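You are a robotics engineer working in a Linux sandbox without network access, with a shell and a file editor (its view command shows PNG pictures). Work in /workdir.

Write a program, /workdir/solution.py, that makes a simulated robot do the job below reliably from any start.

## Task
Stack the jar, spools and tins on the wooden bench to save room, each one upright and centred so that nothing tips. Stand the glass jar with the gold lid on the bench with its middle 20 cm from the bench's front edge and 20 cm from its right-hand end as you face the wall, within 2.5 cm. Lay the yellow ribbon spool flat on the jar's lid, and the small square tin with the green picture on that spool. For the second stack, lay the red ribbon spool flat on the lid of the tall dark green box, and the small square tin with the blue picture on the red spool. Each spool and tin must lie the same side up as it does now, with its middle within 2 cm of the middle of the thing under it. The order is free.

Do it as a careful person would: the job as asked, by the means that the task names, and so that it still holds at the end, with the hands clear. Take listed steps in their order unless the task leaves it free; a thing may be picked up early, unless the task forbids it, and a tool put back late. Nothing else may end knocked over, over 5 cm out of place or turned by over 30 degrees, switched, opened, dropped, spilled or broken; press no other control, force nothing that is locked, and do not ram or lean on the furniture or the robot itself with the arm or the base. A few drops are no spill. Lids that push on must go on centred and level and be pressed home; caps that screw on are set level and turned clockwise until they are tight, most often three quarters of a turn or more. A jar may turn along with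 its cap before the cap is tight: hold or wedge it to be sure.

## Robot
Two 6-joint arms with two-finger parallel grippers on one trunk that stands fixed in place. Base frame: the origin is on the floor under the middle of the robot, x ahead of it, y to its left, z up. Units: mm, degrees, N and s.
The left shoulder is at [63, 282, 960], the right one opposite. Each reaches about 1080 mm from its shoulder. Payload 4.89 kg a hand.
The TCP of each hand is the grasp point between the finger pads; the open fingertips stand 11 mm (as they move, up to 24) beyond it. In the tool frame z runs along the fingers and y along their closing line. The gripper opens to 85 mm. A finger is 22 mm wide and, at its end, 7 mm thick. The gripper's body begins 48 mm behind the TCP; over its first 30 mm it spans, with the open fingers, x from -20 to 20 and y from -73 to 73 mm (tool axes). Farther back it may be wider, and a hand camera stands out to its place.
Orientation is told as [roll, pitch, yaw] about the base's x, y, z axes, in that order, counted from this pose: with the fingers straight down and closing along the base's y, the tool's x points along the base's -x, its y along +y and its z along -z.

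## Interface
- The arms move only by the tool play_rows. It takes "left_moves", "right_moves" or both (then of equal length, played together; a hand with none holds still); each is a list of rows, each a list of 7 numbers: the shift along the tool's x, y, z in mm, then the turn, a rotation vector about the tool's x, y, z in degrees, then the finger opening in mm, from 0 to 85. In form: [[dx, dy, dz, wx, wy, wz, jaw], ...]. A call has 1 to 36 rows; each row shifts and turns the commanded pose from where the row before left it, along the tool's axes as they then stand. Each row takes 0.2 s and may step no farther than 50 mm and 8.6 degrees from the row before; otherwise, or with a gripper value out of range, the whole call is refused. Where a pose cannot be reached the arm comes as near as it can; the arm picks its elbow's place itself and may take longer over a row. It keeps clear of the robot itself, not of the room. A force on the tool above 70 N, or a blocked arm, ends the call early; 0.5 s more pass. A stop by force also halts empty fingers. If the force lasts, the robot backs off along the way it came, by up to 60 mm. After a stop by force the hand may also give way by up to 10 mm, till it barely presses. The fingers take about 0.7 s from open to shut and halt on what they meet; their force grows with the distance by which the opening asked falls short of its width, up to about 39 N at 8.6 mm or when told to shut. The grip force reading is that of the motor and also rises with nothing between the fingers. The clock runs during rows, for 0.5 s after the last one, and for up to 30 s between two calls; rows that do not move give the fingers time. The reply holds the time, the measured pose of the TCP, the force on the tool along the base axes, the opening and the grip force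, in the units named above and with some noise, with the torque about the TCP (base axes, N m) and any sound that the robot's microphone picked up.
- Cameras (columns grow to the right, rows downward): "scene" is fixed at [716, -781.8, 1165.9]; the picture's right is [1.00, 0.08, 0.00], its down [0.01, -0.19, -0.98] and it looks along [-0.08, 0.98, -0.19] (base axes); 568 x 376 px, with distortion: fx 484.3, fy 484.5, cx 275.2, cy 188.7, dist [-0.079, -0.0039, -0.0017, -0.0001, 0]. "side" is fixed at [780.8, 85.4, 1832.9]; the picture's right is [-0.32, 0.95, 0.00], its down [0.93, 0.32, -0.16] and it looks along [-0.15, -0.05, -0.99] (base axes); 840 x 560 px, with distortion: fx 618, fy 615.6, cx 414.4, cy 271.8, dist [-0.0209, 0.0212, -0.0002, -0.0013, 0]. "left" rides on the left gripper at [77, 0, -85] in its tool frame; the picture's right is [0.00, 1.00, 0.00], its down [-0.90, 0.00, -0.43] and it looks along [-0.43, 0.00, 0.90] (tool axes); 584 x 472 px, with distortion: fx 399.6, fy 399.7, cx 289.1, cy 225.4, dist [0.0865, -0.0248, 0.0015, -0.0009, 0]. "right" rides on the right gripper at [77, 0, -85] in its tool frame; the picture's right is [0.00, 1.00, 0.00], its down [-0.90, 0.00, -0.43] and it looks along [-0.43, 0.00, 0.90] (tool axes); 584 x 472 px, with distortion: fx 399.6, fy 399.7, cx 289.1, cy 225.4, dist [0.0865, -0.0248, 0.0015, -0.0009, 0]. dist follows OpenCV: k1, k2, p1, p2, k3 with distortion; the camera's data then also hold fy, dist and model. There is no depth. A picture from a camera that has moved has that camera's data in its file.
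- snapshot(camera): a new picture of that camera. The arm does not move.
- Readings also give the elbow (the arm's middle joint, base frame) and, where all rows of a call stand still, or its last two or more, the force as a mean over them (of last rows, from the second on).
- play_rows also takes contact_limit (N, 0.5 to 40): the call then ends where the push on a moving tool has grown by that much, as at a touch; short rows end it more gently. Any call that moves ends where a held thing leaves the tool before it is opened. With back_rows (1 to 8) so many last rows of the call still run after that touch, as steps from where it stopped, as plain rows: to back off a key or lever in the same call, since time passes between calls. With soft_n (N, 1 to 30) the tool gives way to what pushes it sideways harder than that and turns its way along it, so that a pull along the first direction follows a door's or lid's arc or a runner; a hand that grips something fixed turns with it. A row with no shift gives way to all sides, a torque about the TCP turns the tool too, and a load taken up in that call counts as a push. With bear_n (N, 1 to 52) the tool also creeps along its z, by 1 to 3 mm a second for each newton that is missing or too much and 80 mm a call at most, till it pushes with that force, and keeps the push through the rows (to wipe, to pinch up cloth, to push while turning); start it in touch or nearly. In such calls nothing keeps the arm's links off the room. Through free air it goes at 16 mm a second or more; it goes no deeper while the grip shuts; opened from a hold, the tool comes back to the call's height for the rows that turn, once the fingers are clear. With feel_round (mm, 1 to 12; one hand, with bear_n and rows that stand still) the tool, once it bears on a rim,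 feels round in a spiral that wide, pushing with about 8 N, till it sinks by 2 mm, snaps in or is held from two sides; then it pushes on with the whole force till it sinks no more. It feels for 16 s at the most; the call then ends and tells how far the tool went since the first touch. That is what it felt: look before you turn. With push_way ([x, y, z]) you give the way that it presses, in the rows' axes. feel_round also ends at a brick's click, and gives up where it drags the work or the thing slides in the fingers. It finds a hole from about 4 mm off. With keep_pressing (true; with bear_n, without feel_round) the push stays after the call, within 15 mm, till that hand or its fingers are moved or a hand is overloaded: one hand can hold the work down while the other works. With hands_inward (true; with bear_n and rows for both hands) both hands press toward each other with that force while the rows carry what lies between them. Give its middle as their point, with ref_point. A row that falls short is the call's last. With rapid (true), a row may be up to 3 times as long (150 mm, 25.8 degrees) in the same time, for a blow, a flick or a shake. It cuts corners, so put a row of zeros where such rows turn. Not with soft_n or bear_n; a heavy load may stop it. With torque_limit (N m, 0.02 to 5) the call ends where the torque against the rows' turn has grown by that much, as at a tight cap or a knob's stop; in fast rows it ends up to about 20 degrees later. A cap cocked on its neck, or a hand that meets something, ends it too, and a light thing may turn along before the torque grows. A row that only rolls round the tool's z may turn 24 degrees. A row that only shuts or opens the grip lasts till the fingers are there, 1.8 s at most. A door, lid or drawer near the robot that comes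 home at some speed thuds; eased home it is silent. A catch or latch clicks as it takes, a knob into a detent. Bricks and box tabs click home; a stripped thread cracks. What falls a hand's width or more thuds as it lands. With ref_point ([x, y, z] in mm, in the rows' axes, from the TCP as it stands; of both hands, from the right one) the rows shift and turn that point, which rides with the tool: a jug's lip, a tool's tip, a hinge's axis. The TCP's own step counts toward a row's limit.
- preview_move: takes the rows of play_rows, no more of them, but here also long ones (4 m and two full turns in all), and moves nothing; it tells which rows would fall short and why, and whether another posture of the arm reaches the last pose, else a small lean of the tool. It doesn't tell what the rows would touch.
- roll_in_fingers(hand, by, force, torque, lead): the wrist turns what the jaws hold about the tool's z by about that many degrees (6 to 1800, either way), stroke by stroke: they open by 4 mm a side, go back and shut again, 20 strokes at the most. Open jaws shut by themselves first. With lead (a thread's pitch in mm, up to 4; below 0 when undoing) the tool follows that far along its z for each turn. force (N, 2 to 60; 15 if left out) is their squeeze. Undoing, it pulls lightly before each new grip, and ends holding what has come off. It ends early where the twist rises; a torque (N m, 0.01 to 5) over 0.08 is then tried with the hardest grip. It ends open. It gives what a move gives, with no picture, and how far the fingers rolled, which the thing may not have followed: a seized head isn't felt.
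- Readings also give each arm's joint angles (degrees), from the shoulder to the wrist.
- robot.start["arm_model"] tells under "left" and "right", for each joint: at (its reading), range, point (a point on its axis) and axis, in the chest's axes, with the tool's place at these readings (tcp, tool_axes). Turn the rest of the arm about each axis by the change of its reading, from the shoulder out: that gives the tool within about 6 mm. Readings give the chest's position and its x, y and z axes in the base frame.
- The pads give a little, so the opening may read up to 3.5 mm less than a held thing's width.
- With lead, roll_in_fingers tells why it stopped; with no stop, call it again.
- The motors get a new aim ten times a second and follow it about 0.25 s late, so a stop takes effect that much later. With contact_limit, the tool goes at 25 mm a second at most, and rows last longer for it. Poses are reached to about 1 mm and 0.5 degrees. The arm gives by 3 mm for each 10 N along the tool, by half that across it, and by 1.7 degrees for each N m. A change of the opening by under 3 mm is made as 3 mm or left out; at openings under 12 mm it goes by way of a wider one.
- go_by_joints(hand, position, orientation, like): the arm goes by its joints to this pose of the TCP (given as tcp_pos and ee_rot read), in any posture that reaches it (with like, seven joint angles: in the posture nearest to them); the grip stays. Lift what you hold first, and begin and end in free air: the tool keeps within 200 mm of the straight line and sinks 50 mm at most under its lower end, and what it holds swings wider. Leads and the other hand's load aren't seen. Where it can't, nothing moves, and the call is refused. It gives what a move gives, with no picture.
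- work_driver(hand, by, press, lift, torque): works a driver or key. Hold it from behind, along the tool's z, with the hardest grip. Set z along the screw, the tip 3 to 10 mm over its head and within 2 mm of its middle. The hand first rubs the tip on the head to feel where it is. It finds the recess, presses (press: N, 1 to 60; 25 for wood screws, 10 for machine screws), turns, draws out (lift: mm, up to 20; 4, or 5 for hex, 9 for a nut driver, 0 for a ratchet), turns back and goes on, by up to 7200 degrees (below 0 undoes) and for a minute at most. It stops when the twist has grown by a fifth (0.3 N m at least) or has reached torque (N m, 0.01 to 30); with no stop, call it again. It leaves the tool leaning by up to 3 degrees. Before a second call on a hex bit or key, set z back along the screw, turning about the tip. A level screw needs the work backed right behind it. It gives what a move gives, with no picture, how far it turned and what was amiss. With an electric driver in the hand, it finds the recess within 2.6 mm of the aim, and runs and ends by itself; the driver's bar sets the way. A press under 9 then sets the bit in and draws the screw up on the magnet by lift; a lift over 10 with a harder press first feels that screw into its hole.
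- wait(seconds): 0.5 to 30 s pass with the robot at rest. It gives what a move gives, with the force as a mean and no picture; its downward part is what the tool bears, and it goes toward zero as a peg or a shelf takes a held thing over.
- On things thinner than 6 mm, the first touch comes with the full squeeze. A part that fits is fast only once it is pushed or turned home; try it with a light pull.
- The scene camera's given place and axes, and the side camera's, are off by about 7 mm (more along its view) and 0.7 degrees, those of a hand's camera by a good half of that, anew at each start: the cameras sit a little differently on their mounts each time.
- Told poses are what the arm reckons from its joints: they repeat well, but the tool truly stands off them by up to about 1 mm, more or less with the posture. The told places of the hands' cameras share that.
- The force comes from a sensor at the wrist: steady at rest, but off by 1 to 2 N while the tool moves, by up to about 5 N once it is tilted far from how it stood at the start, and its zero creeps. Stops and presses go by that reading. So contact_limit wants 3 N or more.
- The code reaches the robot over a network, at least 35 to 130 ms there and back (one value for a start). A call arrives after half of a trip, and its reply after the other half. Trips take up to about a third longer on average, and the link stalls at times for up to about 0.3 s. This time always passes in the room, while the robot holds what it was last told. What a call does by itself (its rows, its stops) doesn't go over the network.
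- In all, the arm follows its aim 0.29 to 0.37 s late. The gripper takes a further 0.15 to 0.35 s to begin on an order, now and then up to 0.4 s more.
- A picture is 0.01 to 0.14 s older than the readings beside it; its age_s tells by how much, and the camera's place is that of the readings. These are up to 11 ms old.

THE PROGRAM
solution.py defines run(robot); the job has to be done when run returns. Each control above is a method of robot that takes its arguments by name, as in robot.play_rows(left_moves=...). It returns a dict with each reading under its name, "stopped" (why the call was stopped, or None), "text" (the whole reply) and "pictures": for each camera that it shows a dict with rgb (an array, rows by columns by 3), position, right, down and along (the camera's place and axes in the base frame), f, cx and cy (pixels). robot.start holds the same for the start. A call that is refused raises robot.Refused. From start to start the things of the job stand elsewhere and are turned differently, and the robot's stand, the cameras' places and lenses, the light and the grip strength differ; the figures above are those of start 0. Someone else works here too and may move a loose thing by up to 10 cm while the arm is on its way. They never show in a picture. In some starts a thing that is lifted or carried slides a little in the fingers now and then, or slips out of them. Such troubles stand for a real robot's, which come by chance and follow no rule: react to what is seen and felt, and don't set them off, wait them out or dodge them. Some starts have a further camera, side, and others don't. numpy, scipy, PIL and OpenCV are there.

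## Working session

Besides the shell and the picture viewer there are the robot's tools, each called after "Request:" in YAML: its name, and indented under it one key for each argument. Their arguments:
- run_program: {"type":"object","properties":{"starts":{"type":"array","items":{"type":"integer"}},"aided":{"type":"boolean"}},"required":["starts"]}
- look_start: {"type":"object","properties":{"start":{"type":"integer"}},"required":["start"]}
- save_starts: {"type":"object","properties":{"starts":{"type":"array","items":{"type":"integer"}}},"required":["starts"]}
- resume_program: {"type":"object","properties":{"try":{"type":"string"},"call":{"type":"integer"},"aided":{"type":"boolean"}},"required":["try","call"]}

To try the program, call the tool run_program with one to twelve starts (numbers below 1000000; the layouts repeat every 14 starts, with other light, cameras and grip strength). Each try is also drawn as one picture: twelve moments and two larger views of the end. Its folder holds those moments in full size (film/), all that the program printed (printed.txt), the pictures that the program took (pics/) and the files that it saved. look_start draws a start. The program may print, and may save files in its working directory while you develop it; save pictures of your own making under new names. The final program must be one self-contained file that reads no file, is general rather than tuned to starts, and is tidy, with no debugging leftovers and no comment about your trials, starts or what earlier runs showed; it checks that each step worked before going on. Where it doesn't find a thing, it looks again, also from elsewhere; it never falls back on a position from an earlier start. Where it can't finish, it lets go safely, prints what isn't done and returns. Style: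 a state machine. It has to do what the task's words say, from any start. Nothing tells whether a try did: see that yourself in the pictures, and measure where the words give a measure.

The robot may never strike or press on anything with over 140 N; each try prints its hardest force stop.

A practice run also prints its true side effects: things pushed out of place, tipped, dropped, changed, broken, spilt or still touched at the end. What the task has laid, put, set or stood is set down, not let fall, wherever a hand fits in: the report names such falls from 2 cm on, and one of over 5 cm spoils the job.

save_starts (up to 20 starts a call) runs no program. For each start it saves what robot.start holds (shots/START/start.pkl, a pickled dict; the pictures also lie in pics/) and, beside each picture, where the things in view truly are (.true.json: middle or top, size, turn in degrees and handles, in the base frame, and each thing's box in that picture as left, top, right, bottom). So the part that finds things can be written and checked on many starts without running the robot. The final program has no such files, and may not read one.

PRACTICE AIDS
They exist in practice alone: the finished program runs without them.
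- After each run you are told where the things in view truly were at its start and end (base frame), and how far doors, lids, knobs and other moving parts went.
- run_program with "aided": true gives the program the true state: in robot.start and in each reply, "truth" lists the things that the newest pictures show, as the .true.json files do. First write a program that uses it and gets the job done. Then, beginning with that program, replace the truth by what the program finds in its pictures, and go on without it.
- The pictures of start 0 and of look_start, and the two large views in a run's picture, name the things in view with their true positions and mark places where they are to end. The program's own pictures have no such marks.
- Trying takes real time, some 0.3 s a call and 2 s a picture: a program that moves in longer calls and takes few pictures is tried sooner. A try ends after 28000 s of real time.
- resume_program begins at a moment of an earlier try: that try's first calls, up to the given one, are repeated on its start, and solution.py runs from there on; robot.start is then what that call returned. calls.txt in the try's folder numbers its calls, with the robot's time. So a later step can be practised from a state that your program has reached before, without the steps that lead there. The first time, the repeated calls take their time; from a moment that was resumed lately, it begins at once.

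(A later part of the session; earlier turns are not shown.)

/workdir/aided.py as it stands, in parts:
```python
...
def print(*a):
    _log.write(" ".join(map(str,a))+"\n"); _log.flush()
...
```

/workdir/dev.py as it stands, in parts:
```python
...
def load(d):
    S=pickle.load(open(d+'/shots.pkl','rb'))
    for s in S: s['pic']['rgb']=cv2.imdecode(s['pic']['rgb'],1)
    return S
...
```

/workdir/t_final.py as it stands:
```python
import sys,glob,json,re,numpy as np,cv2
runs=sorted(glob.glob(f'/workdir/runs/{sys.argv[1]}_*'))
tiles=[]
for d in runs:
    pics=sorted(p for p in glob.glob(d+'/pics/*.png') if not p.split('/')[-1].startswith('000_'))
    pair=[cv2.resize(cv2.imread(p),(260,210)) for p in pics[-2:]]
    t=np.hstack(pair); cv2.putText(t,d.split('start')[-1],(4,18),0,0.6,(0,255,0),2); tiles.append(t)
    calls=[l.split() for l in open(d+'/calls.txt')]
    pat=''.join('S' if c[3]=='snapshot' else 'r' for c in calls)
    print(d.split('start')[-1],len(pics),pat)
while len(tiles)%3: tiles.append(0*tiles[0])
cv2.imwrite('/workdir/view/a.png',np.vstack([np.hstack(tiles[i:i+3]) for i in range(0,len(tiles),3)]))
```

View /workdir/view/a.png

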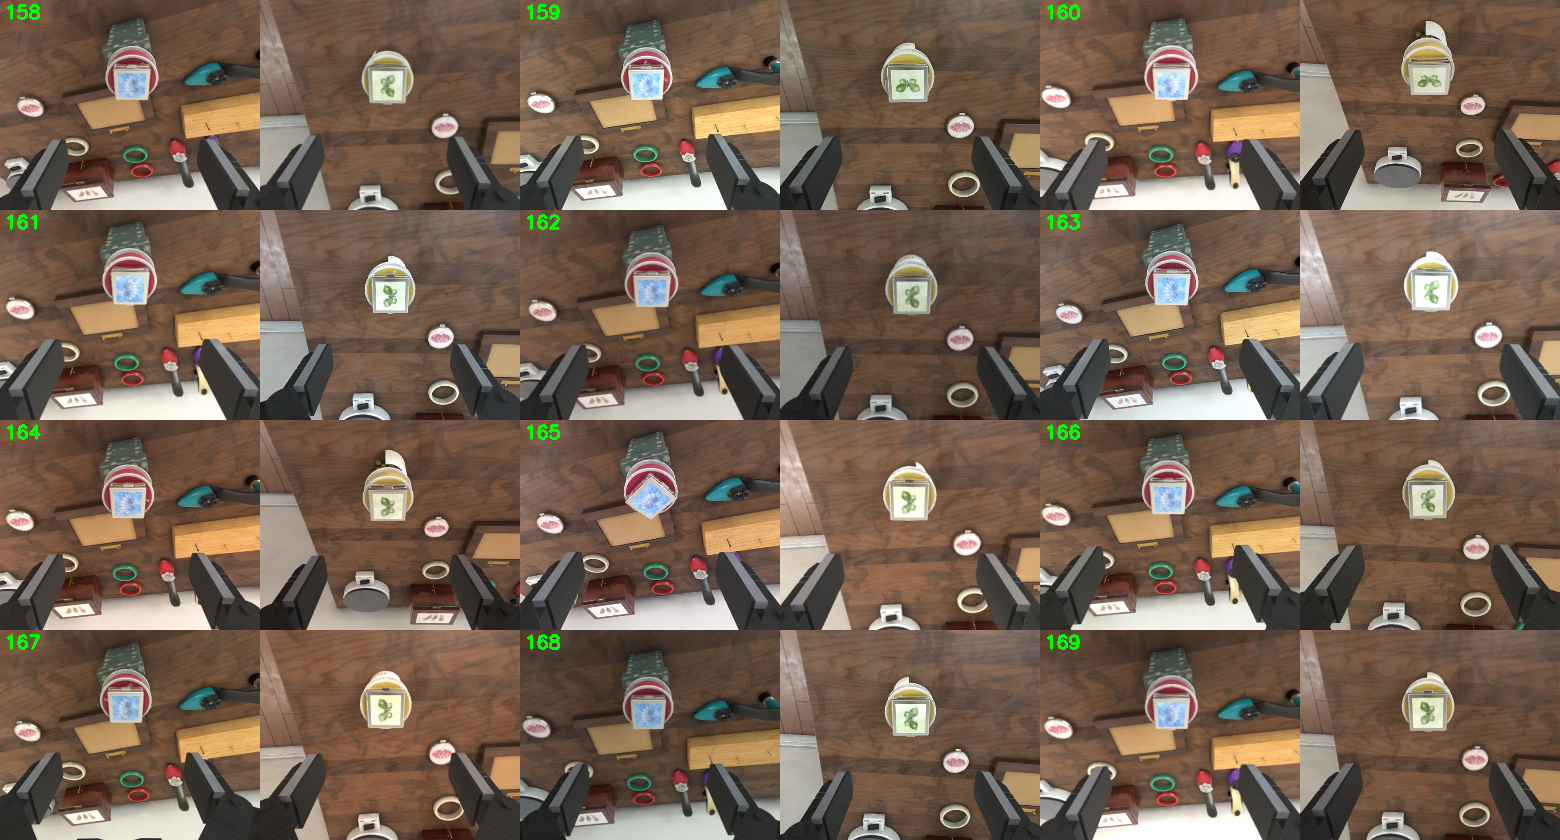

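Request:
run_program:
  starts: [2024,7311,15840,33333,48207,90515,123456,271829,405060,618033,777781,999998]

```text
start 2024: the program ran to its end; ended at 202 s after 92 calls; force stops 0; side effects: none; picture: runs/024_start2024/film.png
truly, at the start (base frame, mm): tack jar middle [734.0, 68.0, 894.0], turned -84.0 degrees; wrapping bench top [1015.0, 320.0, 850.0], turned 180.0 degrees; ribbon spool middle [656.0, -120.0, 864.0], turned -166.0 degrees; pill box middle [841.0, -162.0, 855.0], turned -25.0 degrees; ribbon spool middle [844.0, 3.0, 864.0], turned -145.0 degrees; candle box lid middle [870.0, 120.0, 949.0], turned 180.0 degrees; pill box middle [772.0, 178.0, 855.0], turned 72.0 degrees; lid middle [734.0, 68.0, 934.0], turned -84.0 degrees; ribbon spool middle [720.0, 350.0, 864.0], turned 180.0 degrees; blue pill box lid middle [772.0, 178.0, 863.0], turned to -0.0 degrees (shut 0.0, open 115.0); spare tack middle [748.0, 56.0, 861.0], turned -81.0 degrees
truly, at the end (base frame, mm): tack jar middle [817.0, -277.0, 894.0], turned -109.0 degrees; wrapping bench top [1015.0, 320.0, 850.0], turned 180.0 degrees; ribbon spool middle [817.0, -276.0, 955.0], turned 179.0 degrees; pill box middle [821.0, -277.0, 975.0], turned 1.0 degrees; ribbon spool middle [870.0, 120.0, 973.0], turned 178.0 degrees; candle box lid middle [870.0, 120.0, 949.0], turned 180.0 degrees; pill box middle [867.0, 120.0, 992.0], turned 169.0 degrees; ribbon spool middle [720.0, 350.0, 864.0], turned 180.0 degrees; green pill box lid middle [821.0, -277.0, 984.0], turned to 0.0 degrees (shut 0.0, open 115.0); lid middle [817.0, -277.0, 934.0], turned -109.0 degrees
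truly, parts that move: blue pill box lid turns from 0 (shut) to 115 (open) degrees: -0 at the start, -0 to -0 on the way, -0 at the end; green pill box lid turns from 0 (shut) to 115 (open) degrees: -0 at the start, -0 to -0 on the way, 0 at the end; pink mirror compact lid turns from 0 (shut) to 115 (open) degrees: -0 at the start, -0 to -0 on the way, -0 at the end; tool drawer slides from 0 (shut) to 360 (open) mm: 0 at the start, 0 to 0 on the way, 0 at the end; turntable switch turns from -10 (shut) to 10 (open) degrees: -10 at the start, -10 to -10 on the way, -10 at the end; steel frame pin slides from 0 (shut) to 8 (open) mm: 0 at the start, 0 to 0 on the way, 0 at the end; hanger plate slides from 0 (shut) to 8 (open) mm: -0 at the start, -0 to -0 on the way, -0 at the end; brass frame pin slides from 0 (shut) to 8 (open) mm: 0 at the start, 0 to 0 on the way, 0 at the end

start 7311: the program ran to its end; ended at 199 s after 93 calls; force stops 0; side effects: none; picture: runs/024_start7311/film.png
truly, at the start (base frame, mm): tack jar middle [750.0, 50.0, 894.0], turned 180.0 degrees; wrapping bench top [1015.0, 320.0, 850.0], turned 180.0 degrees; ribbon spool middle [750.0, -92.0, 864.0], turned -111.0 degrees; pill box middle [851.0, 14.0, 855.0], turned 39.0 degrees; ribbon spool middle [854.0, 368.0, 864.0], turned -31.0 degrees; candle box lid middle [870.0, 120.0, 949.0], turned 180.0 degrees; pill box middle [806.0, 203.0, 855.0], turned 106.0 degrees; lid middle [750.0, 50.0, 934.0], turned 180.0 degrees; spare tack middle [737.0, 37.0, 861.0], turned -177.0 degrees; ribbon spool middle [720.0, 350.0, 864.0], turned 180.0 degrees; spare tack middle [750.0, 31.0, 861.0], turned -146.0 degrees; spare tack middle [743.0, 47.0, 861.0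], turned 9.0 degrees; spare tack middle [753.0, 43.0, 861.0], turned 40.0 degrees; spare tack middle [757.0, 53.0, 861.0], turned 71.0 degrees
truly, at the end (base frame, mm): tack jar middle [815.0, -278.0, 894.0], turned 159.0 degrees; wrapping bench top [1015.0, 320.0, 850.0], turned 180.0 degrees; ribbon spool middle [814.0, -278.0, 955.0], turned -126.0 degrees; pill box middle [815.0, -277.0, 975.0], turned 0.0 degrees; ribbon spool middle [870.0, 120.0, 973.0], turned -48.0 degrees; candle box lid middle [870.0, 120.0, 949.0], turned 180.0 degrees; pill box middle [870.0, 119.0, 992.0], turned 168.0 degrees; ribbon spool middle [720.0, 350.0, 864.0], turned 180.0 degrees; green pill box lid middle [815.0, -277.0, 984.0], turned to -0.0 degrees (shut 0.0, open 115.0); lid middle [815.0, -278.0, 934.0], turned 159.0 degrees
truly, parts that move: green pill box lid turns from 0 (shut) to 115 (open) degrees: -0 at the start, -0 to -0 on the way, -0 at the end; blue pill box lid turns from 0 (shut) to 115 (open) degrees: -0 at the start, -0 to -0 on the way, -0 at the end; pink mirror compact lid turns from 0 (shut) to 115 (open) degrees: -0 at the start, -0 to -0 on the way, -0 at the end; dowel peg slides from 0 (shut) to 16 (open) mm: 0 at the start, 0 to 0 on the way, 0 at the end; tool drawer slides from 0 (shut) to 360 (open) mm: 0 at the start, 0 to 0 on the way, 0 at the end; hanger plate slides from 0 (shut) to 8 (open) mm: -0 at the start, -0 to -0 on the way, -0 at the end; turntable switch turns from -10 (shut) to 10 (open) degrees: -10 at the start, -10 to -10 on the way, -10 at the end; black nail slides from 0 (shut) to 21 (open) mm: 0 at the start, 0 to 0 on the way, 0 at the end

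start 15840: the program ran to its end; ended at 211 s after 94 calls; force stops 0; side effects: none; picture: runs/024_start15840/film.png
truly, at the start (base frame, mm): tack jar middle [800.0, 100.0, 894.0], turned 180.0 degrees; wrapping bench top [1065.0, 370.0, 850.0], turned 180.0 degrees; ribbon spool middle [708.0, 59.0, 864.0], turned -70.0 degrees; pill box middle [893.0, -101.0, 855.0], turned -90.0 degrees; ribbon spool middle [712.0, 194.0, 864.0], turned 78.0 degrees; candle box lid middle [920.0, 170.0, 949.0], turned 180.0 degrees; pill box middle [839.0, 311.0, 855.0], turned -18.0 degrees; ribbon spool middle [770.0, 400.0, 864.0], turned 180.0 degrees; lid middle [800.0, 100.0, 934.0], turned 180.0 degrees
truly, at the end (base frame, mm): tack jar middle [865.0, -228.0, 894.0], turned 164.0 degrees; wrapping bench top [1065.0, 370.0, 850.0], turned 180.0 degrees; ribbon spool middle [865.0, -227.0, 955.0], turned -95.0 degrees; pill box middle [865.0, -225.0, 975.0], turned -86.0 degrees; ribbon spool middle [921.0, 170.0, 973.0], turned 79.0 degrees; candle box lid middle [920.0, 170.0, 949.0], turned 180.0 degrees; pill box middle [920.0, 170.0, 992.0], turned -7.0 degrees; ribbon spool middle [770.0, 400.0, 864.0], turned 180.0 degrees
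truly, parts that move: green pill box lid turns from 0 (shut) to 115 (open) degrees: -0 at the start, -0 to -0 on the way, -0 at the end; blue pill box lid turns from 0 (shut) to 115 (open) degrees: -0 at the start, -0 to 0.1 on the way, -0 at the end; tool drawer slides from 0 (shut) to 360 (open) mm: 0 at the start, 0 to 0 on the way, 0 at the end; pink mirror compact lid turns from 0 (shut) to 115 (open) degrees: -0 at the start, -0 to -0 on the way, -0 at the end; hanger plate slides from 0 (shut) to 8 (open) mm: -0 at the start, -0 to -0 on the way, -0 at the end; black nail slides from 0 (shut) to 21 (open) mm: 0 at the start, 0 to 0 on the way, 0 at the end; brass nail slides from 0 (shut) to 15 (open) mm: 0 at the start, 0 to 0 on the way, 0 at the end; dowel peg slides from 0 (shut) to 16 (open) mm: 0 at the start, 0 to 0 on the way, 0 at the end

start 33333: the program ran to its end; ended at 212 s after 106 calls; force stops 0; side effects: none; picture: runs/024_start33333/film.png
truly, at the start (base frame, mm): tack jar middle [766.0, 14.0, 894.0], turned 1.0 degrees; wrapping bench top [1015.0, 270.0, 850.0], turned -180.0 degrees; ribbon spool middle [647.0, -56.0, 864.0], turned 5.0 degrees; pill box middle [856.0, -174.0, 855.0], turned -169.0 degrees; ribbon spool middle [730.0, 109.0, 864.0], turned 110.0 degrees; candle box lid middle [870.0, 70.0, 949.0], turned -180.0 degrees; pill box middle [814.0, 362.0, 855.0], turned -152.0 degrees; lid middle [766.0, 14.0, 934.0], turned 1.0 degrees; ribbon spool middle [720.0, 300.0, 864.0], turned -180.0 degrees; spare tack middle [766.0, 32.0, 861.0], turned 35.0 degrees; spare tack middle [779.0, 27.0, 861.0], turned 4.0 degrees; green pill box lid middle [856.0, -174.0, 865.0], turned to -0.0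 degrees (shut 0.0, open 115.0)
truly, at the end (base frame, mm): tack jar middle [816.0, -328.0, 894.0], turned -20.0 degrees; wrapping bench top [1015.0, 270.0, 850.0], turned -180.0 degrees; ribbon spool middle [816.0, -328.0, 955.0], turned -15.0 degrees; pill box middle [817.0, -328.0, 975.0], turned 176.0 degrees; ribbon spool middle [869.0, 70.0, 973.0], turned 110.0 degrees; candle box lid middle [870.0, 70.0, 949.0], turned -180.0 degrees; pill box middle [868.0, 71.0, 992.0], turned 166.0 degrees; green pill box lid middle [817.0, -328.0, 984.0], turned to -0.0 degrees (shut 0.0, open 115.0); ribbon spool middle [720.0, 300.0, 864.0], turned -180.0 degrees; lid middle [816.0, -328.0, 934.0], turned -20.0 degrees
truly, parts that move: green pill box lid turns from 0 (shut) to 115 (open) degrees: -0 at the start, -0 to 0.1 on the way, -0 at the end; blue pill box lid turns from 0 (shut) to 115 (open) degrees: -0 at the start, -0 to -0 on the way, -0 at the end; pink mirror compact lid turns from 0 (shut) to 115 (open) degrees: -0 at the start, -0 to -0 on the way, -0 at the end; tool drawer slides from 0 (shut) to 360 (open) mm: 0 at the start, 0 to 0 on the way, 0 at the end; black nail slides from 0 (shut) to 21 (open) mm: 0 at the start, 0 to 0 on the way, 0 at the end; hanger plate slides from 0 (shut) to 8 (open) mm: -0 at the start, -0 to -0 on the way, -0 at the end; steel frame pin slides from 0 (shut) to 8 (open) mm: 0 at the start, 0 to 0 on the way, 0 at the end; brass nail slides from 0 (shut) to 15 (open) mm: 0 at the start, 0 to 0 on the way, 0 at the end

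start 48207: the program ran to its end; ended at 191 s after 92 calls; force stops 0; side effects: none; picture: runs/024_start48207/film.png
truly, at the start (base frame, mm): tack jar middle [774.0, 50.0, 894.0], turned 33.0 degrees; wrapping bench top [1015.0, 320.0, 850.0], turned 180.0 degrees; ribbon spool middle [674.0, -59.0, 864.0], turned -132.0 degrees; pill box middle [825.0, -174.0, 855.0], turned -163.0 degrees; ribbon spool middle [672.0, 170.0, 864.0], turned 36.0 degrees; candle box lid middle [870.0, 120.0, 949.0], turned 180.0 degrees; pill box middle [851.0, 316.0, 855.0], turned 174.0 degrees; lid middle [774.0, 50.0, 934.0], turned 33.0 degrees; ribbon spool middle [720.0, 350.0, 864.0], turned 180.0 degrees; green pill box lid middle [825.0, -174.0, 865.0], turned to -0.0 degrees (shut 0.0, open 115.0); spare tack middle [756.0, 53.0, 861.0], turned 98.0 degrees; spare tack middle [768.0, 54.0, 861.0], turned -107.0 degrees; spare tack middle [764.0, 65.0, 861.0], turned 67.0 degrees; spare tack middle [778.0, 56.0, 861.0], turned -138.0 degrees
truly, at the end (base frame, mm): tack jar middle [816.0, -280.0, 894.0], turned 10.0 degrees; wrapping bench top [1015.0, 320.0, 850.0], turned 180.0 degrees; ribbon spool middle [816.0, -280.0, 955.0], turned -151.0 degrees; pill box middle [816.0, -280.0, 975.0], turned 140.0 degrees; ribbon spool middle [869.0, 120.0, 973.0], turned 35.0 degrees; candle box lid middle [870.0, 120.0, 949.0], turned 180.0 degrees; pill box middle [869.0, 121.0, 992.0], turned 168.0 degrees; ribbon spool middle [720.0, 350.0, 864.0], turned 180.0 degrees; green pill box lid middle [816.0, -279.0, 984.0], turned to -0.0 degrees (shut 0.0, open 115.0); lid middle [816.0, -280.0, 934.0], turned 10.0 degrees
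truly, parts that move: green pill box lid turns from 0 (shut) to 115 (open) degrees: -0 at the start, -0 to -0 on the way, -0 at the end; blue pill box lid turns from 0 (shut) to 115 (open) degrees: -0 at the start, -0 to 0.1 on the way, -0 at the end; pink mirror compact lid turns from 0 (shut) to 115 (open) degrees: -0 at the start, -0 to -0 on the way, -0 at the end; tool drawer slides from 0 (shut) to 360 (open) mm: 0 at the start, 0 to 0 on the way, 0 at the end; hanger plate slides from 0 (shut) to 8 (open) mm: -0 at the start, -0 to -0 on the way, -0 at the end; black nail slides from 0 (shut) to 21 (open) mm: 0 at the start, 0 to 0 on the way, 0 at the end; brass nail slides from 0 (shut) to 15 (open) mm: 0 at the start, 0 to 0 on the way, 0 at the end; dowel peg slides from 0 (shut) to 16 (open) mm: 0 at the start, 0 to 0 on the way, 0 at the end

start 90515: the program ran to its end; ended at 216 s after 94 calls; force stops 0; side effects: none; picture: runs/024_start90515/film.png
truly, at the start (base frame, mm): tack jar middle [774.0, 50.0, 894.0], turned 33.0 degrees; wrapping bench top [1015.0, 320.0, 850.0], turned 180.0 degrees; ribbon spool middle [674.0, -59.0, 864.0], turned -132.0 degrees; pill box middle [825.0, -174.0, 855.0], turned -163.0 degrees; ribbon spool middle [672.0, 170.0, 864.0], turned 36.0 degrees; candle box lid middle [870.0, 120.0, 949.0], turned 180.0 degrees; pill box middle [851.0, 316.0, 855.0], turned 174.0 degrees; lid middle [774.0, 50.0, 934.0], turned 33.0 degrees; ribbon spool middle [720.0, 350.0, 864.0], turned 180.0 degrees; spare tack middle [756.0, 53.0, 861.0], turned 98.0 degrees; spare tack middle [764.0, 65.0, 861.0], turned 67.0 degrees; spare tack middle [759.0, 40.0, 861.0], turned 129.0 degrees;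 spare tack middle [768.0, 54.0, 861.0], turned -107.0 degrees; spare tack middle [778.0, 68.0, 861.0], turned 36.0 degrees; spare tack middle [770.0, 44.0, 861.0], turned -76.0 degrees; spare tack middle [778.0, 56.0, 861.0], turned -138.0 degrees
truly, at the end (base frame, mm): tack jar middle [820.0, -280.0, 894.0], turned 10.0 degrees; wrapping bench top [1015.0, 320.0, 850.0], turned 180.0 degrees; ribbon spool middle [820.0, -280.0, 955.0], turned -151.0 degrees; pill box middle [822.0, -278.0, 975.0], turned -89.0 degrees; ribbon spool middle [869.0, 119.0, 973.0], turned 41.0 degrees; candle box lid middle [870.0, 120.0, 949.0], turned 180.0 degrees; pill box middle [868.0, 119.0, 992.0], turned 169.0 degrees; ribbon spool middle [720.0, 350.0, 864.0], turned 180.0 degrees; green pill box lid middle [822.0, -278.0, 984.0], turned to -0.0 degrees (shut 0.0, open 115.0); lid middle [820.0, -280.0, 934.0], turned 10.0 degrees
truly, parts that move: green pill box lid turns from 0 (shut) to 115 (open) degrees: -0 at the start, -0 to -0 on the way, -0 at the end; blue pill box lid turns from 0 (shut) to 115 (open) degrees: -0 at the start, -0 to -0 on the way, -0 at the end; pink mirror compact lid turns from 0 (shut) to 115 (open) degrees: -0 at the start, -0 to -0 on the way, -0 at the end; tool drawer slides from 0 (shut) to 360 (open) mm: 0 at the start, 0 to 0 on the way, 0 at the end; hanger plate slides from 0 (shut) to 8 (open) mm: -0 at the start, -0 to -0 on the way, -0 at the end; black nail slides from 0 (shut) to 21 (open) mm: 0 at the start, 0 to 0 on the way, 0 at the end; brass nail slides from 0 (shut) to 15 (open) mm: 0 at the start, 0 to 0 on the way, 0 at the end; dowel peg slides from 0 (shut) to 16 (open) mm: 0 at the start, 0 to 0 on the way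, 0 at the end

start 123456: the program ran to its end; ended at 210 s after 105 calls; force stops 0; side effects: none; picture: runs/024_start123456/film.png
truly, at the start (base frame, mm): tack jar middle [774.0, 3.0, 894.0], turned 92.0 degrees; ribbon spool middle [736.0, -226.0, 864.0], turned 112.0 degrees; pill box middle [843.0, -97.0, 855.0], turned -15.0 degrees; ribbon spool middle [772.0, 123.0, 864.0], turned 2.0 degrees; candle box lid middle [870.0, 70.0, 949.0], turned 180.0 degrees; pill box middle [873.0, 149.0, 855.0], turned 134.0 degrees; ribbon spool middle [720.0, 300.0, 864.0], turned 180.0 degrees; lid middle [774.0, 3.0, 934.0], turned 92.0 degrees; spare tack middle [760.0, 15.0, 861.0], turned 95.0 degrees; spare tack middle [756.0, 2.0, 861.0], turned 126.0 degrees; blue pill box lid middle [873.0, 149.0, 863.0], turned to -0.0 degrees (shut 0.0, open 115.0); spare tack middle [771.0, 9.0, 861.0], turned -79.0 degrees; candle box middle [870.0, 70.0, 902.0], turned 180.0 degrees; spare tack middle [767.0, 0.0, 861.0], turned -48.0 degrees; spare tack middle [781.0, 6.0, 861.0], turned -110.0 degrees; spare tack middle [761.0, -11.0, 861.0], turned 157.0 degrees
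truly, at the end (base frame, mm): tack jar middle [816.0, -327.0, 894.0], turned 72.0 degrees; wrapping bench top [1015.0, 270.0, 850.0], turned 180.0 degrees; ribbon spool middle [816.0, -327.0, 955.0], turned 98.0 degrees; pill box middle [816.0, -327.0, 975.0], turned -3.0 degrees; ribbon spool middle [871.0, 70.0, 973.0], turned 0.0 degrees; candle box lid middle [870.0, 70.0, 949.0], turned 180.0 degrees; pill box middle [870.0, 71.0, 992.0], turned 165.0 degrees; green pill box lid middle [816.0, -327.0, 984.0], turned to -0.0 degrees (shut 0.0, open 115.0); ribbon spool middle [720.0, 300.0, 864.0], turned 180.0 degrees; lid middle [816.0, -327.0, 934.0], turned 72.0 degrees
truly, parts that move: blue pill box lid turns from 0 (shut) to 115 (open) degrees: -0 at the start, -0 to -0 on the way, -0 at the end; green pill box lid turns from 0 (shut) to 115 (open) degrees: -0 at the start, -0 to -0 on the way, -0 at the end; pink mirror compact lid turns from 0 (shut) to 115 (open) degrees: -0 at the start, -0 to -0 on the way, -0 at the end; dowel peg slides from 0 (shut) to 16 (open) mm: 0 at the start, 0 to 0 on the way, 0 at the end; tool drawer slides from 0 (shut) to 360 (open) mm: 0 at the start, 0 to 0 on the way, 0 at the end; black nail slides from 0 (shut) to 21 (open) mm: 0 at the start, 0 to 0 on the way, 0 at the end; hanger plate slides from 0 (shut) to 8 (open) mm: -0 at the start, -0 to -0 on the way, -0 at the end; steel frame pin slides from 0 (shut) to 8 (open) mm: 0 at the start, 0 to 0 on the way, 0 at the end

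start 271829: the program ran to its end; ended at 209 s after 94 calls; force stops 0; side effects: none; picture: runs/024_start271829/film.png
truly, at the start (base frame, mm): tack jar middle [774.0, 50.0, 894.0], turned 33.0 degrees; wrapping bench top [1015.0, 320.0, 850.0], turned 180.0 degrees; ribbon spool middle [674.0, -59.0, 864.0], turned -132.0 degrees; pill box middle [825.0, -174.0, 855.0], turned -163.0 degrees; ribbon spool middle [672.0, 170.0, 864.0], turned 36.0 degrees; candle box lid middle [870.0, 120.0, 949.0], turned 180.0 degrees; pill box middle [851.0, 316.0, 855.0], turned 174.0 degrees; ribbon spool middle [720.0, 350.0, 864.0], turned 180.0 degrees; lid middle [774.0, 50.0, 934.0], turned 33.0 degrees; blue pill box lid middle [851.0, 316.0, 863.0], turned to -0.0 degrees (shut 0.0, open 115.0); candle box middle [870.0, 120.0, 902.0], turned 180.0 degrees; green pill box lid middle [825.0, -174.0, 865.0], turned to -0.0 degrees (shut 0.0, open 115.0)
truly, at the end (base frame, mm): tack jar middle [817.0, -277.0, 894.0], turned 10.0 degrees; wrapping bench top [1015.0, 320.0, 850.0], turned 180.0 degrees; ribbon spool middle [817.0, -278.0, 955.0], turned -151.0 degrees; pill box middle [820.0, -276.0, 975.0], turned -89.0 degrees; ribbon spool middle [869.0, 120.0, 973.0], turned 35.0 degrees; candle box lid middle [870.0, 120.0, 949.0], turned 180.0 degrees; pill box middle [869.0, 120.0, 992.0], turned 168.0 degrees; ribbon spool middle [720.0, 350.0, 864.0], turned 180.0 degrees; green pill box lid middle [820.0, -276.0, 984.0], turned to -0.0 degrees (shut 0.0, open 115.0); lid middle [817.0, -277.0, 934.0], turned 10.0 degrees
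truly, parts that move: blue pill box lid turns from 0 (shut) to 115 (open) degrees: -0 at the start, -0 to -0 on the way, -0 at the end; green pill box lid turns from 0 (shut) to 115 (open) degrees: -0 at the start, -0 to -0 on the way, -0 at the end; pink mirror compact lid turns from 0 (shut) to 115 (open) degrees: -0 at the start, -0 to -0 on the way, -0 at the end; tool drawer slides from 0 (shut) to 360 (open) mm: 0 at the start, 0 to 0 on the way, 0 at the end; hanger plate slides from 0 (shut) to 8 (open) mm: -0 at the start, -0 to -0 on the way, -0 at the end; black nail slides from 0 (shut) to 21 (open) mm: 0 at the start, 0 to 0 on the way, 0 at the end; brass nail slides from 0 (shut) to 15 (open) mm: 0 at the start, 0 to 0 on the way, 0 at the end; dowel peg slides from 0 (shut) to 16 (open) mm: 0 at the start, 0 to 0 on the way, 0 at the end

start 405060: the program ran to its end; ended at 222 s after 106 calls; force stops 0; side effects: none; picture: runs/024_start405060/film.png
truly, at the start (base frame, mm): tack jar middle [750.0, 100.0, 894.0], turned 180.0 degrees; wrapping bench top [1015.0, 370.0, 850.0], turned 180.0 degrees; ribbon spool middle [683.0, -118.0, 864.0], turned 8.0 degrees; pill box middle [806.0, -143.0, 855.0], turned -82.0 degrees; ribbon spool middle [726.0, 214.0, 864.0], turned 74.0 degrees; candle box lid middle [870.0, 170.0, 949.0], turned 180.0 degrees; pill box middle [827.0, 369.0, 855.0], turned 97.0 degrees; green pill box lid middle [806.0, -144.0, 865.0], turned to -0.0 degrees (shut 0.0, open 115.0); lid middle [750.0, 100.0, 934.0], turned 180.0 degrees; ribbon spool middle [720.0, 400.0, 864.0], turned 180.0 degrees
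truly, at the end (base frame, mm): tack jar middle [818.0, -227.0, 894.0], turned 156.0 degrees; wrapping bench top [1015.0, 370.0, 850.0], turned 180.0 degrees; ribbon spool middle [818.0, -227.0, 955.0], turned -5.0 degrees; pill box middle [820.0, -227.0, 975.0], turned 4.0 degrees; ribbon spool middle [871.0, 170.0, 973.0], turned 72.0 degrees; candle box lid middle [870.0, 170.0, 949.0], turned 180.0 degrees; pill box middle [870.0, 170.0, 992.0], turned 172.0 degrees; ribbon spool middle [720.0, 400.0, 864.0], turned 180.0 degrees
truly, parts that move: green pill box lid turns from 0 (shut) to 115 (open) degrees: -0 at the start, -0 to -0 on the way, -0 at the end; blue pill box lid turns from 0 (shut) to 115 (open) degrees: -0 at the start, -0 to -0 on the way, -0 at the end; pink mirror compact lid turns from 0 (shut) to 115 (open) degrees: -0 at the start, -0 to -0 on the way, -0 at the end; tool drawer slides from 0 (shut) to 360 (open) mm: 0 at the start, 0 to 0 on the way, 0 at the end; turntable switch turns from -10 (shut) to 10 (open) degrees: -10 at the start, -10 to -10 on the way, -10 at the end; black nail slides from 0 (shut) to 21 (open) mm: 0 at the start, 0 to 0 on the way, 0 at the end; hanger plate slides from 0 (shut) to 8 (open) mm: -0 at the start, -0 to -0 on the way, -0 at the end; brass nail slides from 0 (shut) to 15 (open) mm: 0 at the start, 0 to 0 on the way, 0 at the end

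start 618033: the program ran to its end; ended at 195 s after 92 calls; force stops 0; side effects: none; picture: runs/024_start618033/film.png
truly, at the start (base frame, mm): tack jar middle [750.0, 50.0, 894.0], turned 180.0 degrees; wrapping bench top [1015.0, 320.0, 850.0], turned 180.0 degrees; ribbon spool middle [750.0, -92.0, 864.0], turned -111.0 degrees; pill box middle [851.0, 14.0, 855.0], turned 39.0 degrees; ribbon spool middle [854.0, 368.0, 864.0], turned -31.0 degrees; candle box lid middle [870.0, 120.0, 949.0], turned 180.0 degrees; pill box middle [806.0, 203.0, 855.0], turned 106.0 degrees; ribbon spool middle [720.0, 350.0, 864.0], turned 180.0 degrees; lid middle [750.0, 50.0, 934.0], turned 180.0 degrees; blue pill box lid middle [806.0, 203.0, 863.0], turned to -0.0 degrees (shut 0.0, open 115.0); candle box middle [870.0, 120.0, 902.0], turned 180.0 degrees
truly, at the end (base frame, mm): tack jar middle [816.0, -277.0, 894.0], turned 156.0 degrees; wrapping bench top [1015.0, 320.0, 850.0], turned 180.0 degrees; ribbon spool middle [816.0, -277.0, 955.0], turned -126.0 degrees; pill box middle [816.0, -277.0, 975.0], turned 1.0 degrees; ribbon spool middle [870.0, 120.0, 973.0], turned -48.0 degrees; candle box lid middle [870.0, 120.0, 949.0], turned -180.0 degrees; pill box middle [869.0, 120.0, 992.0], turned 169.0 degrees; ribbon spool middle [720.0, 350.0, 864.0], turned 180.0 degrees; green pill box lid middle [816.0, -277.0, 984.0], turned to -0.0 degrees (shut 0.0, open 115.0); lid middle [816.0, -277.0, 934.0], turned 156.0 degrees
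truly, parts that move: blue pill box lid turns from 0 (shut) to 115 (open) degrees: -0 at the start, -0 to -0 on the way, 0 at the end; green pill box lid turns from 0 (shut) to 115 (open) degrees: -0 at the start, -0 to -0 on the way, -0 at the end; pink mirror compact lid turns from 0 (shut) to 115 (open) degrees: -0 at the start, -0 to -0 on the way, -0 at the end; dowel peg slides from 0 (shut) to 16 (open) mm: 0 at the start, 0 to 0 on the way, 0 at the end; tool drawer slides from 0 (shut) to 360 (open) mm: 0 at the start, 0 to 0 on the way, 0 at the end; hanger plate slides from 0 (shut) to 8 (open) mm: -0 at the start, -0 to -0 on the way, -0 at the end; turntable switch turns from -10 (shut) to 10 (open) degrees: -10 at the start, -10 to -10 on the way, -10 at the end; black nail slides from 0 (shut) to 21 (open) mm: 0 at the start, 0 to 0 on the way, 0 at the end

start 777781: the program ran to its end; ended at 197 s after 93 calls; force stops 0; side effects: none; picture: runs/024_start777781/film.png
truly, at the start (base frame, mm): tack jar middle [824.0, -20.0, 894.0], turned 164.0 degrees; wrapping bench top [1015.0, 270.0, 850.0], turned 180.0 degrees; ribbon spool middle [723.0, -205.0, 864.0], turned 170.0 degrees; pill box middle [874.0, -213.0, 855.0], turned 166.0 degrees; ribbon spool middle [662.0, 183.0, 864.0], turned -126.0 degrees; candle box lid middle [870.0, 70.0, 949.0], turned 180.0 degrees; pill box middle [840.0, 139.0, 855.0], turned 94.0 degrees; lid middle [824.0, -20.0, 934.0], turned 164.0 degrees; green pill box lid middle [874.0, -213.0, 865.0], turned to -0.0 degrees (shut 0.0, open 115.0); spare tack middle [808.0, -29.0, 861.0], turned 167.0 degrees; spare tack middle [806.0, -15.0, 861.0], turned 136.0 degrees; spare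 tack middle [817.0, -21.0, 861.0], turned -7.0 degrees; ribbon spool middle [720.0, 300.0, 864.0], turned 180.0 degrees; spare tack middle [823.0, -13.0, 861.0], turned -38.0 degrees; spare tack middle [831.0, -19.0, 861.0], turned 55.0 degrees; spare tack middle [829.0, -3.0, 861.0], turned 74.0 degrees
truly, at the end (base frame, mm): tack jar middle [816.0, -328.0, 894.0], turned 127.0 degrees; wrapping bench top [1015.0, 270.0, 850.0], turned 180.0 degrees; ribbon spool middle [817.0, -327.0, 955.0], turned 160.0 degrees; pill box middle [819.0, -328.0, 975.0], turned 177.0 degrees; ribbon spool middle [869.0, 70.0, 973.0], turned -131.0 degrees; candle box lid middle [870.0, 70.0, 949.0], turned 180.0 degrees; pill box middle [868.0, 71.0, 992.0], turned 165.0 degrees; green pill box lid middle [818.0, -328.0, 984.0], turned to -0.0 degrees (shut 0.0, open 115.0); ribbon spool middle [720.0, 300.0, 864.0], turned 180.0 degrees; lid middle [816.0, -328.0, 934.0], turned 127.0 degrees
truly, parts that move: green pill box lid turns from 0 (shut) to 115 (open) degrees: -0 at the start, -0 to -0 on the way, -0 at the end; blue pill box lid turns from 0 (shut) to 115 (open) degrees: -0 at the start, -0 to 0.1 on the way, -0 at the end; pink mirror compact lid turns from 0 (shut) to 115 (open) degrees: -0 at the start, -0 to -0 on the way, -0 at the end; tool drawer slides from 0 (shut) to 360 (open) mm: 0 at the start, 0 to 0 on the way, 0 at the end; turntable switch turns from -10 (shut) to 10 (open) degrees: -10 at the start, -10 to -10 on the way, -10 at the end; hanger plate slides from 0 (shut) to 8 (open) mm: -0 at the start, -0 to -0 on the way, -0 at the end; steel frame pin slides from 0 (shut) to 8 (open) mm: 0 at the start, 0 to 0 on the way, 0 at the end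; black nail slides from 0 (shut) to 21 (open) mm: 0 at the start, 0 to 0 on the way, 0 at the end

start 999998: the program ran to its end; ended at 216 s after 94 calls; force stops 0; side effects: none; picture: runs/024_start999998/film.png
truly, at the start (base frame, mm): tack jar middle [800.0, 100.0, 894.0], turned 180.0 degrees; wrapping bench top [1065.0, 370.0, 850.0], turned 180.0 degrees; ribbon spool middle [708.0, 59.0, 864.0], turned -70.0 degrees; pill box middle [893.0, -101.0, 855.0], turned -90.0 degrees; ribbon spool middle [712.0, 194.0, 864.0], turned 78.0 degrees; candle box lid middle [920.0, 170.0, 949.0], turned 180.0 degrees; pill box middle [839.0, 311.0, 855.0], turned -18.0 degrees; lid middle [800.0, 100.0, 934.0], turned 180.0 degrees; spare tack middle [787.0, 87.0, 861.0], turned -177.0 degrees; green pill box lid middle [893.0, -102.0, 865.0], turned to -0.0 degrees (shut 0.0, open 115.0); spare tack middle [800.0, 81.0, 861.0], turned -146.0 degrees; spare tack middle [793.0, 97.0, 861.0], turned 9.0 degrees; spare tack middle [803.0, 93.0, 861.0], turned 40.0 degrees; spare tack middle [807.0, 103.0, 861.0], turned 71.0 degrees; spare tack middle [819.0, 100.0, 861.0], turned -84.0 degrees; spare tack middle [813.0, 113.0, 861.0], turned -53.0 degrees
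truly, at the end (base frame, mm): tack jar middle [865.0, -228.0, 894.0], turned 157.0 degrees; wrapping bench top [1065.0, 370.0, 850.0], turned 180.0 degrees; ribbon spool middle [866.0, -228.0, 955.0], turned -94.0 degrees; pill box middle [866.0, -228.0, 975.0], turned -86.0 degrees; ribbon spool middle [920.0, 170.0, 973.0], turned 79.0 degrees; candle box lid middle [920.0, 170.0, 949.0], turned 180.0 degrees; pill box middle [918.0, 170.0, 992.0], turned -8.0 degrees; ribbon spool middle [770.0, 400.0, 864.0], turned 180.0 degrees
truly, parts that move: green pill box lid turns from 0 (shut) to 115 (open) degrees: -0 at the start, -0 to -0 on the way, -0 at the end; blue pill box lid turns from 0 (shut) to 115 (open) degrees: -0 at the start, -0 to -0 on the way, -0 at the end; tool drawer slides from 0 (shut) to 360 (open) mm: 0 at the start, 0 to 0 on the way, 0 at the end; pink mirror compact lid turns from 0 (shut) to 115 (open) degrees: -0 at the start, -0 to -0 on the way, -0 at the end; hanger plate slides from 0 (shut) to 8 (open) mm: -0 at the start, -0 to -0 on the way, -0 at the end; black nail slides from 0 (shut) to 21 (open) mm: 0 at the start, 0 to 0 on the way, 0 at the end; brass nail slides from 0 (shut) to 15 (open) mm: 0 at the start, 0 to 0 on the way, 0 at the end; dowel peg slides from 0 (shut) to 16 (open) mm: 0 at the start, 0 to 0 on the way, 0 at the end
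```

```bash
cd /workdir; python3 t_final.py 024; cat runs/024_*/printed.txt | wc -c; cat > t_hitch.py <<'E'
import glob,re,json,numpy as np,cv2
rows=[]
for d in sorted(glob.glob('/workdir/runs/02[34]_*')):
    calls=[l.split() for l in open(d+'/calls.txt')]
    pat=''.join('S' if c[3]=='snapshot' else 'r' for c in calls)
    pics={int(p.split('/')[-1][:3]):p for p in glob.glob(d+'/pics/*.png')}
    snaps=[i+1 for i,c in enumerate(pat) if c=='S']
    if len(snaps)==32: continue
    print(d.split('start')[-1])
    print('  ',[(n,)+tuple(int(v) for v in json.load(open(pics[n][:-3]+'json'))['position']) for n in snaps[10:-2]]) if d.endswith('167') else None
    for m in re.finditer(r'(?=(SrrSrrrrr+S))',pat):
        a=m.start()+1; 
        if a<20: continue
        i=snaps.index(a); print('   long carry after call',a)
        t=np.hstack([cv2.resize(cv2.imread(pics[snaps[k]]),(240,194)) for k in (i,i+1,i+2)])
        cv2.putText(t,d.split('start')[-1]+f' call {a}',(4,18),0,0.6,(0,255,0),2); rows.append(t)
if len(rows)%2: rows.append(0*rows[0])
cv2.imwrite('/workdir/view/b.png',np.vstack([np.hstack(rows[i:i+2]) for i in range(0,len(rows),2)]))
E
python3 t_hitch.py
```

```text
123456 36 rSSrSSrSSrrSrSrrSrrrrrrrSrSrSrrSrrSrrrrSrSrSrrSrrSrrrrSrrSrSrrSrrSrrrrSrSrSrrSrrrrrSrSrSrrSrrSrrrrSrSrrSr
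15840 32 rSSrSSrSSrrSrSrrSrrrrrrrSrSrSrrSrrSrrrrSrrSrSrrSrrSrrrrSrSrSrrSrrSrrrrSrrSrSrrSrrSrrrrSrrSrrSr
2024 32 rSSrSSrSSrrSrSrrSrrrrrrrSrSrSrrSrrSrrrrSrSrSrrSrrSrrrrSrrSrSrrSrrSrrrrSrSrSrrSrrSrrrrSrSrrSr
271829 32 rSSrSSrSSrrSrSrrSrrrrrrrSrSrSrrSrrSrrrrSrrSrSrrSrrSrrrrSrSrSrrSrrSrrrrSrrSrSrrSrrSrrrrSrrSrrSr
33333 36 rSSrSSrSSrrSrSrrSrrrrrrrSrSrSrrSrrrrrSrSrSrrSrrSrrrrrSrSrSrrSrrSrrrrSrrSrSrrSrrSrrrrSrSrSrrSrrSrrrrSrSrrSr
405060 36 rSSrSSrSSrrSrSrrSrrrrrrrSrSrSrrSrrSrrrrSrSrSrrSrrrrrSrSrSrrSrrSrrrrrSrrSrSrrSrrSrrrrSrSrSrrSrrSrrrrSrSrrSr
48207 32 rSSrSSrSSrrSrSrrSrrrrrrrSrSrSrrSrrSrrrrSrSrSrrSrrSrrrrSrrSrSrrSrrSrrrrSrSrSrrSrrSrrrrSrSrrSr
618033 32 rSSrSSrSSrrSrSrrSrrrrrrrSrSrSrrSrrSrrrrSrSrSrrSrrSrrrrSrrSrSrrSrrSrrrrSrSrSrrSrrSrrrrSrSrrSr
7311 32 rSSrSSrSSrrSrSrrSrrrrrrrSrSrSrrSrrSrrrrSrSrSrrSrrSrrrrSrrSrSrrSrrSrrrrSrSrSrrSrrSrrrrrSrSrrSr
777781 32 rSSrSSrSSrrSrSrrSrrrrrrrSrSrSrrSrrSrrrrSrSrSrrSrrSrrrrSrrSrSrrSrrSrrrrSrSrSrrSrrSrrrrrSrSrrSr
90515 32 rSSrSSrSSrrSrSrrSrrrrrrrSrSrSrrSrrSrrrrSrrSrSrrSrrSrrrrSrSrSrrSrrSrrrrSrrSrSrrSrrSrrrrSrrSrrSr
999998 32 rSSrSSrSSrrSrSrrSrrrrrrrSrSrSrrSrrSrrrrSrrSrSrrSrrSrrrrSrSrSrrSrrSrrrrSrrSrSrrSrrSrrrrSrrSrrSr
0
160
   long carry after call 61Traceback (most recent call last):
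  File "/workdir/t_hitch.py", line 15, in <module>
    t=np.hstack([cv2.resize(cv2.imread(pics[snaps[k]]),(240,194)) for k in (i,i+1,i+2)])
                                       ~~~~^^^^^^^^^^
KeyError: 64
```

View /workdir/view/a.png

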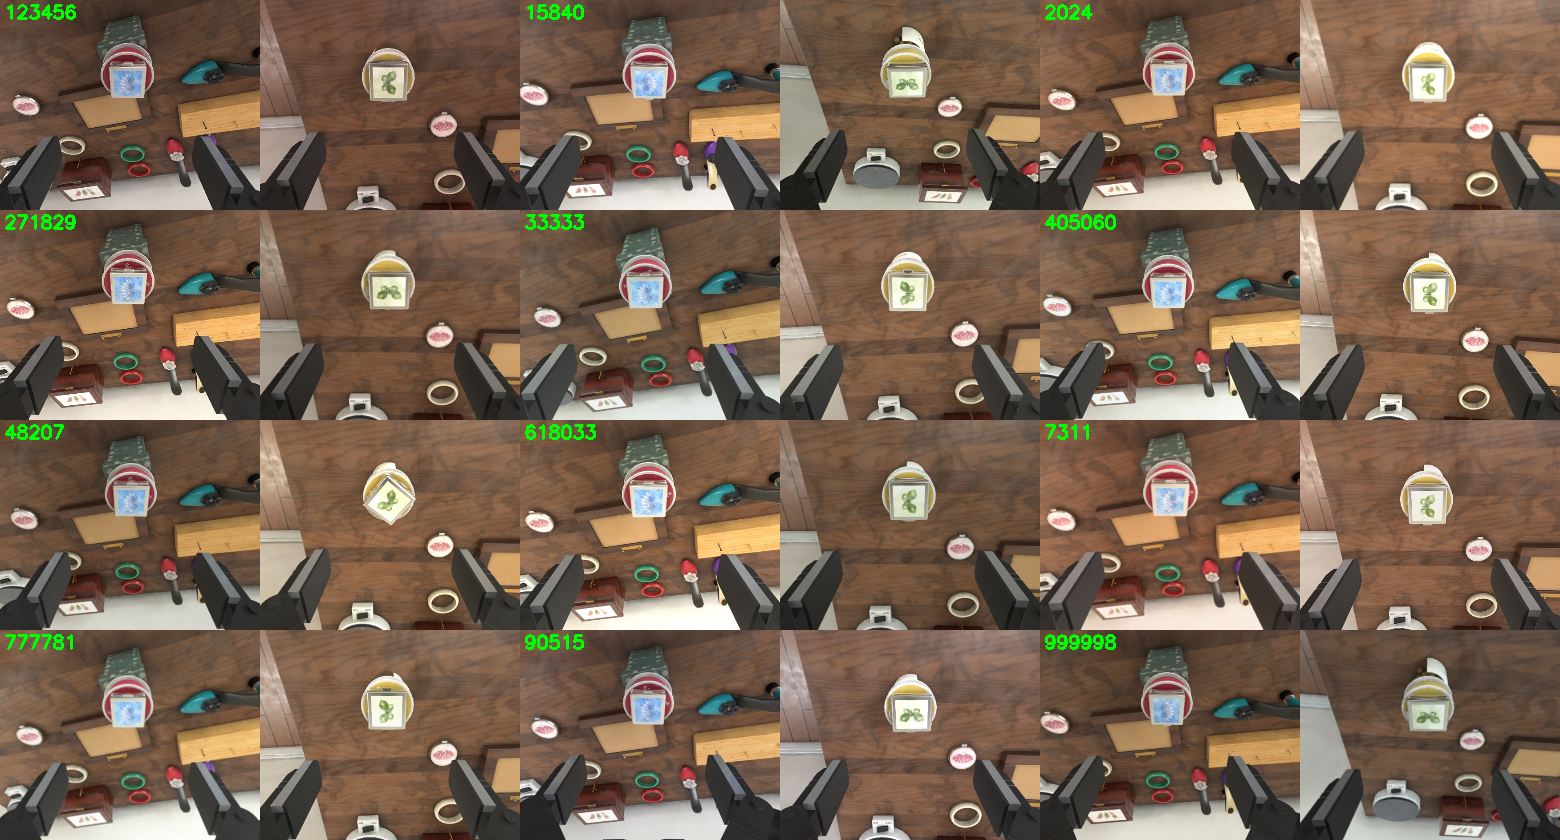

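View /workdir/view/b.png

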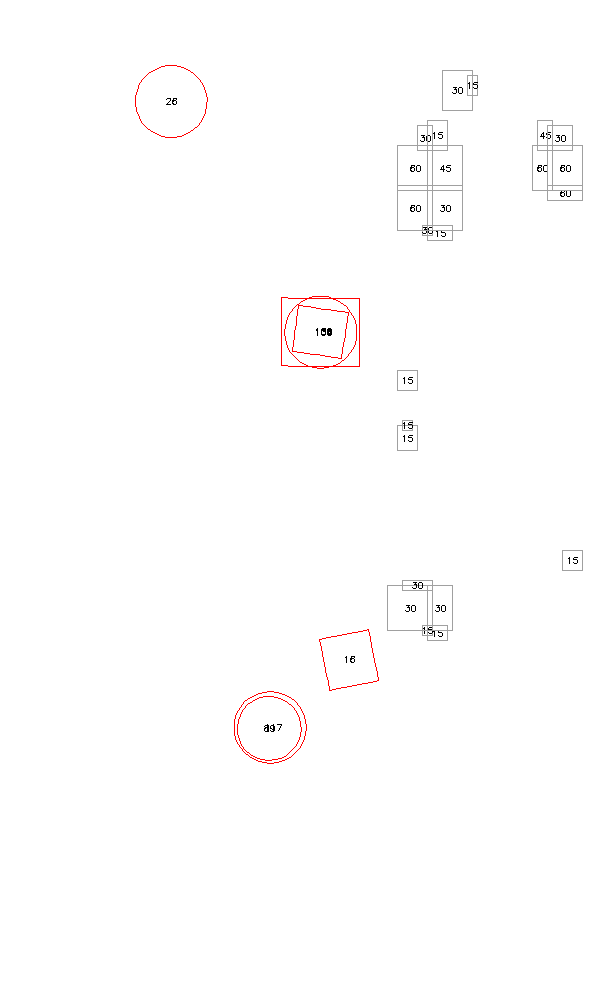

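```bash
cd /workdir && python3 - <<'E'
s=open('t_hitch.py').read()
s=s.replace("""    pics={int(p.split('/')[-1][:3]):p for p in glob.glob(d+'/pics/*.png')}
    snaps=[i+1 for i,c in enumerate(pat) if c=='S']
""","""    snaps=[i+1 for i,c in enumerate(pat) if c=='S']
    pics=dict(zip(snaps,sorted(p for p in glob.glob(d+'/pics/*.png') if not p.split('/')[-1].startswith('000_'))))
""")
open('t_hitch.py','w').write(s)
E
python3 t_hitch.py; cat t_case.py | head -30; cat runs/024_start48207/pics/002_left.json | tr -d ' \n' | cut -c1-500
```

```text
160
   long carry after call 61
163
   long carry after call 44
   long carry after call 57
164
165
167
   [(27, 574, -84, 1062), (29, 574, -84, 985), (32, 573, -84, 952), (35, 784, -329, 1091), (40, 733, -326, 1153), (42, 778, -187, 1068), (44, 777, -189, 984), (46, 778, -189, 1068), (49, 608, 140, 1039), (51, 627, 136, 966), (54, 636, 132, 932), (57, 812, 85, 1089), (62, 749, 102, 1147), (64, 680, 292, 1028), (66, 710, 306, 948), (69, 719, 310, 925), (72, 797, 87, 1110), (77, 725, 107, 1164), (80, 839, -99, 1066), (82, 688, -227, 1066), (84, 687, -230, 983), (87, 687, -228, 958), (90, 786, -330, 1124), (96, 734, -326, 1196)]
   long carry after call 87
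168
169
123456
   long carry after call 75
33333
   long carry after call 29
   long carry after call 45
405060
   long carry after call 44
   long carry after call 60
# rebuild a run's scene: usage in other scripts: from t_case import *; sc,arms=rebuild('runs/010_start124')
from dev import *
import sys,time
exec(parts(*'abcdef'))
start=pickle.load(open('shots/0/start.pkl','rb')); arms={h:ArmModel(h,start) for h in HANDS}
def rebuild(d,idx=-1):
    A=load(d); S=[s for s in A if s['tag'].startswith('survey')]
    raw={h:[mkview(View,s) for s in S if s['hand']==h] for h in HANDS}
    m={h:calibrate(raw[h]) for h in HANDS}
    V={h:[v.corrected(m[h]) for v in raw[h]] for h in HANDS}
    sc=Scene(); sc.level=find_level(V['left']+V['right']); sc.corner,sc.bench_yaw=find_corner(V['right'][1:])
    K={k.name:k for k in KINDS}
    sc.things={K[n]:Thing(K[n],*t) for n,t in A[len(S)]['things'].items()}
    sc.clutter=find_clutter(sc,V['left']+V['right'])
    sc.things={K[n]:Thing(K[n],*t) for n,t in A[idx]['things'].items()}
    return sc
def draw(sc,name='view/b.png',extra=()):
    im=np.full((1000,600,3),255,np.uint8)
    f=lambda p:np.round(np.c_[p[:,0]-550,500-p[:,1]]).astype(np.int32)
    for t in sc.obstacles():
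        cv2.polylines(im,[f(t.outline())],True,(0,0,255) if t.kind in KINDS else (160,160,160),1)
        cv2.putText(im,f'{t.top[2]-sc.level:.0f}',tuple(map(int,f(t.top[None])[0]-[6,-3])),0,0.3,(0,0,0),1)
    for p in extra:
        for q in f(p): cv2.circle(im,tuple(map(int,q)),1,(255,0,0),-1)
    cv2.imwrite(name,im)
if __name__=='__main__':
    sc=rebuild('runs/010_start124'); pickle.dump((sc.level,sc.corner,{k.name:(t.top,t.yaw) for k,t in sc.things.items()},[(b.top,b.kind.half,b.kind.height) for b in sc.clutter]),open('case124.pkl','wb'))
    draw(sc)
    kind=GREEN_TIN; thing=sc.things[kind]
    for hand,arm in arms.items():
{"position":[562.6,421.2,1284.6],"right":[0.0032,1.0,-0.0013],"down":[0.9027,-0.0023,0.4302],"along":[0.4302,-0.0026,-0.9027],"f":399.6,"cx":289.1,"cy":225.4,"fy":399.7,"dist":[0.0865,-0.0248,0.0015,-0.0009,0],"model":"radial","age_s":0.105}
```

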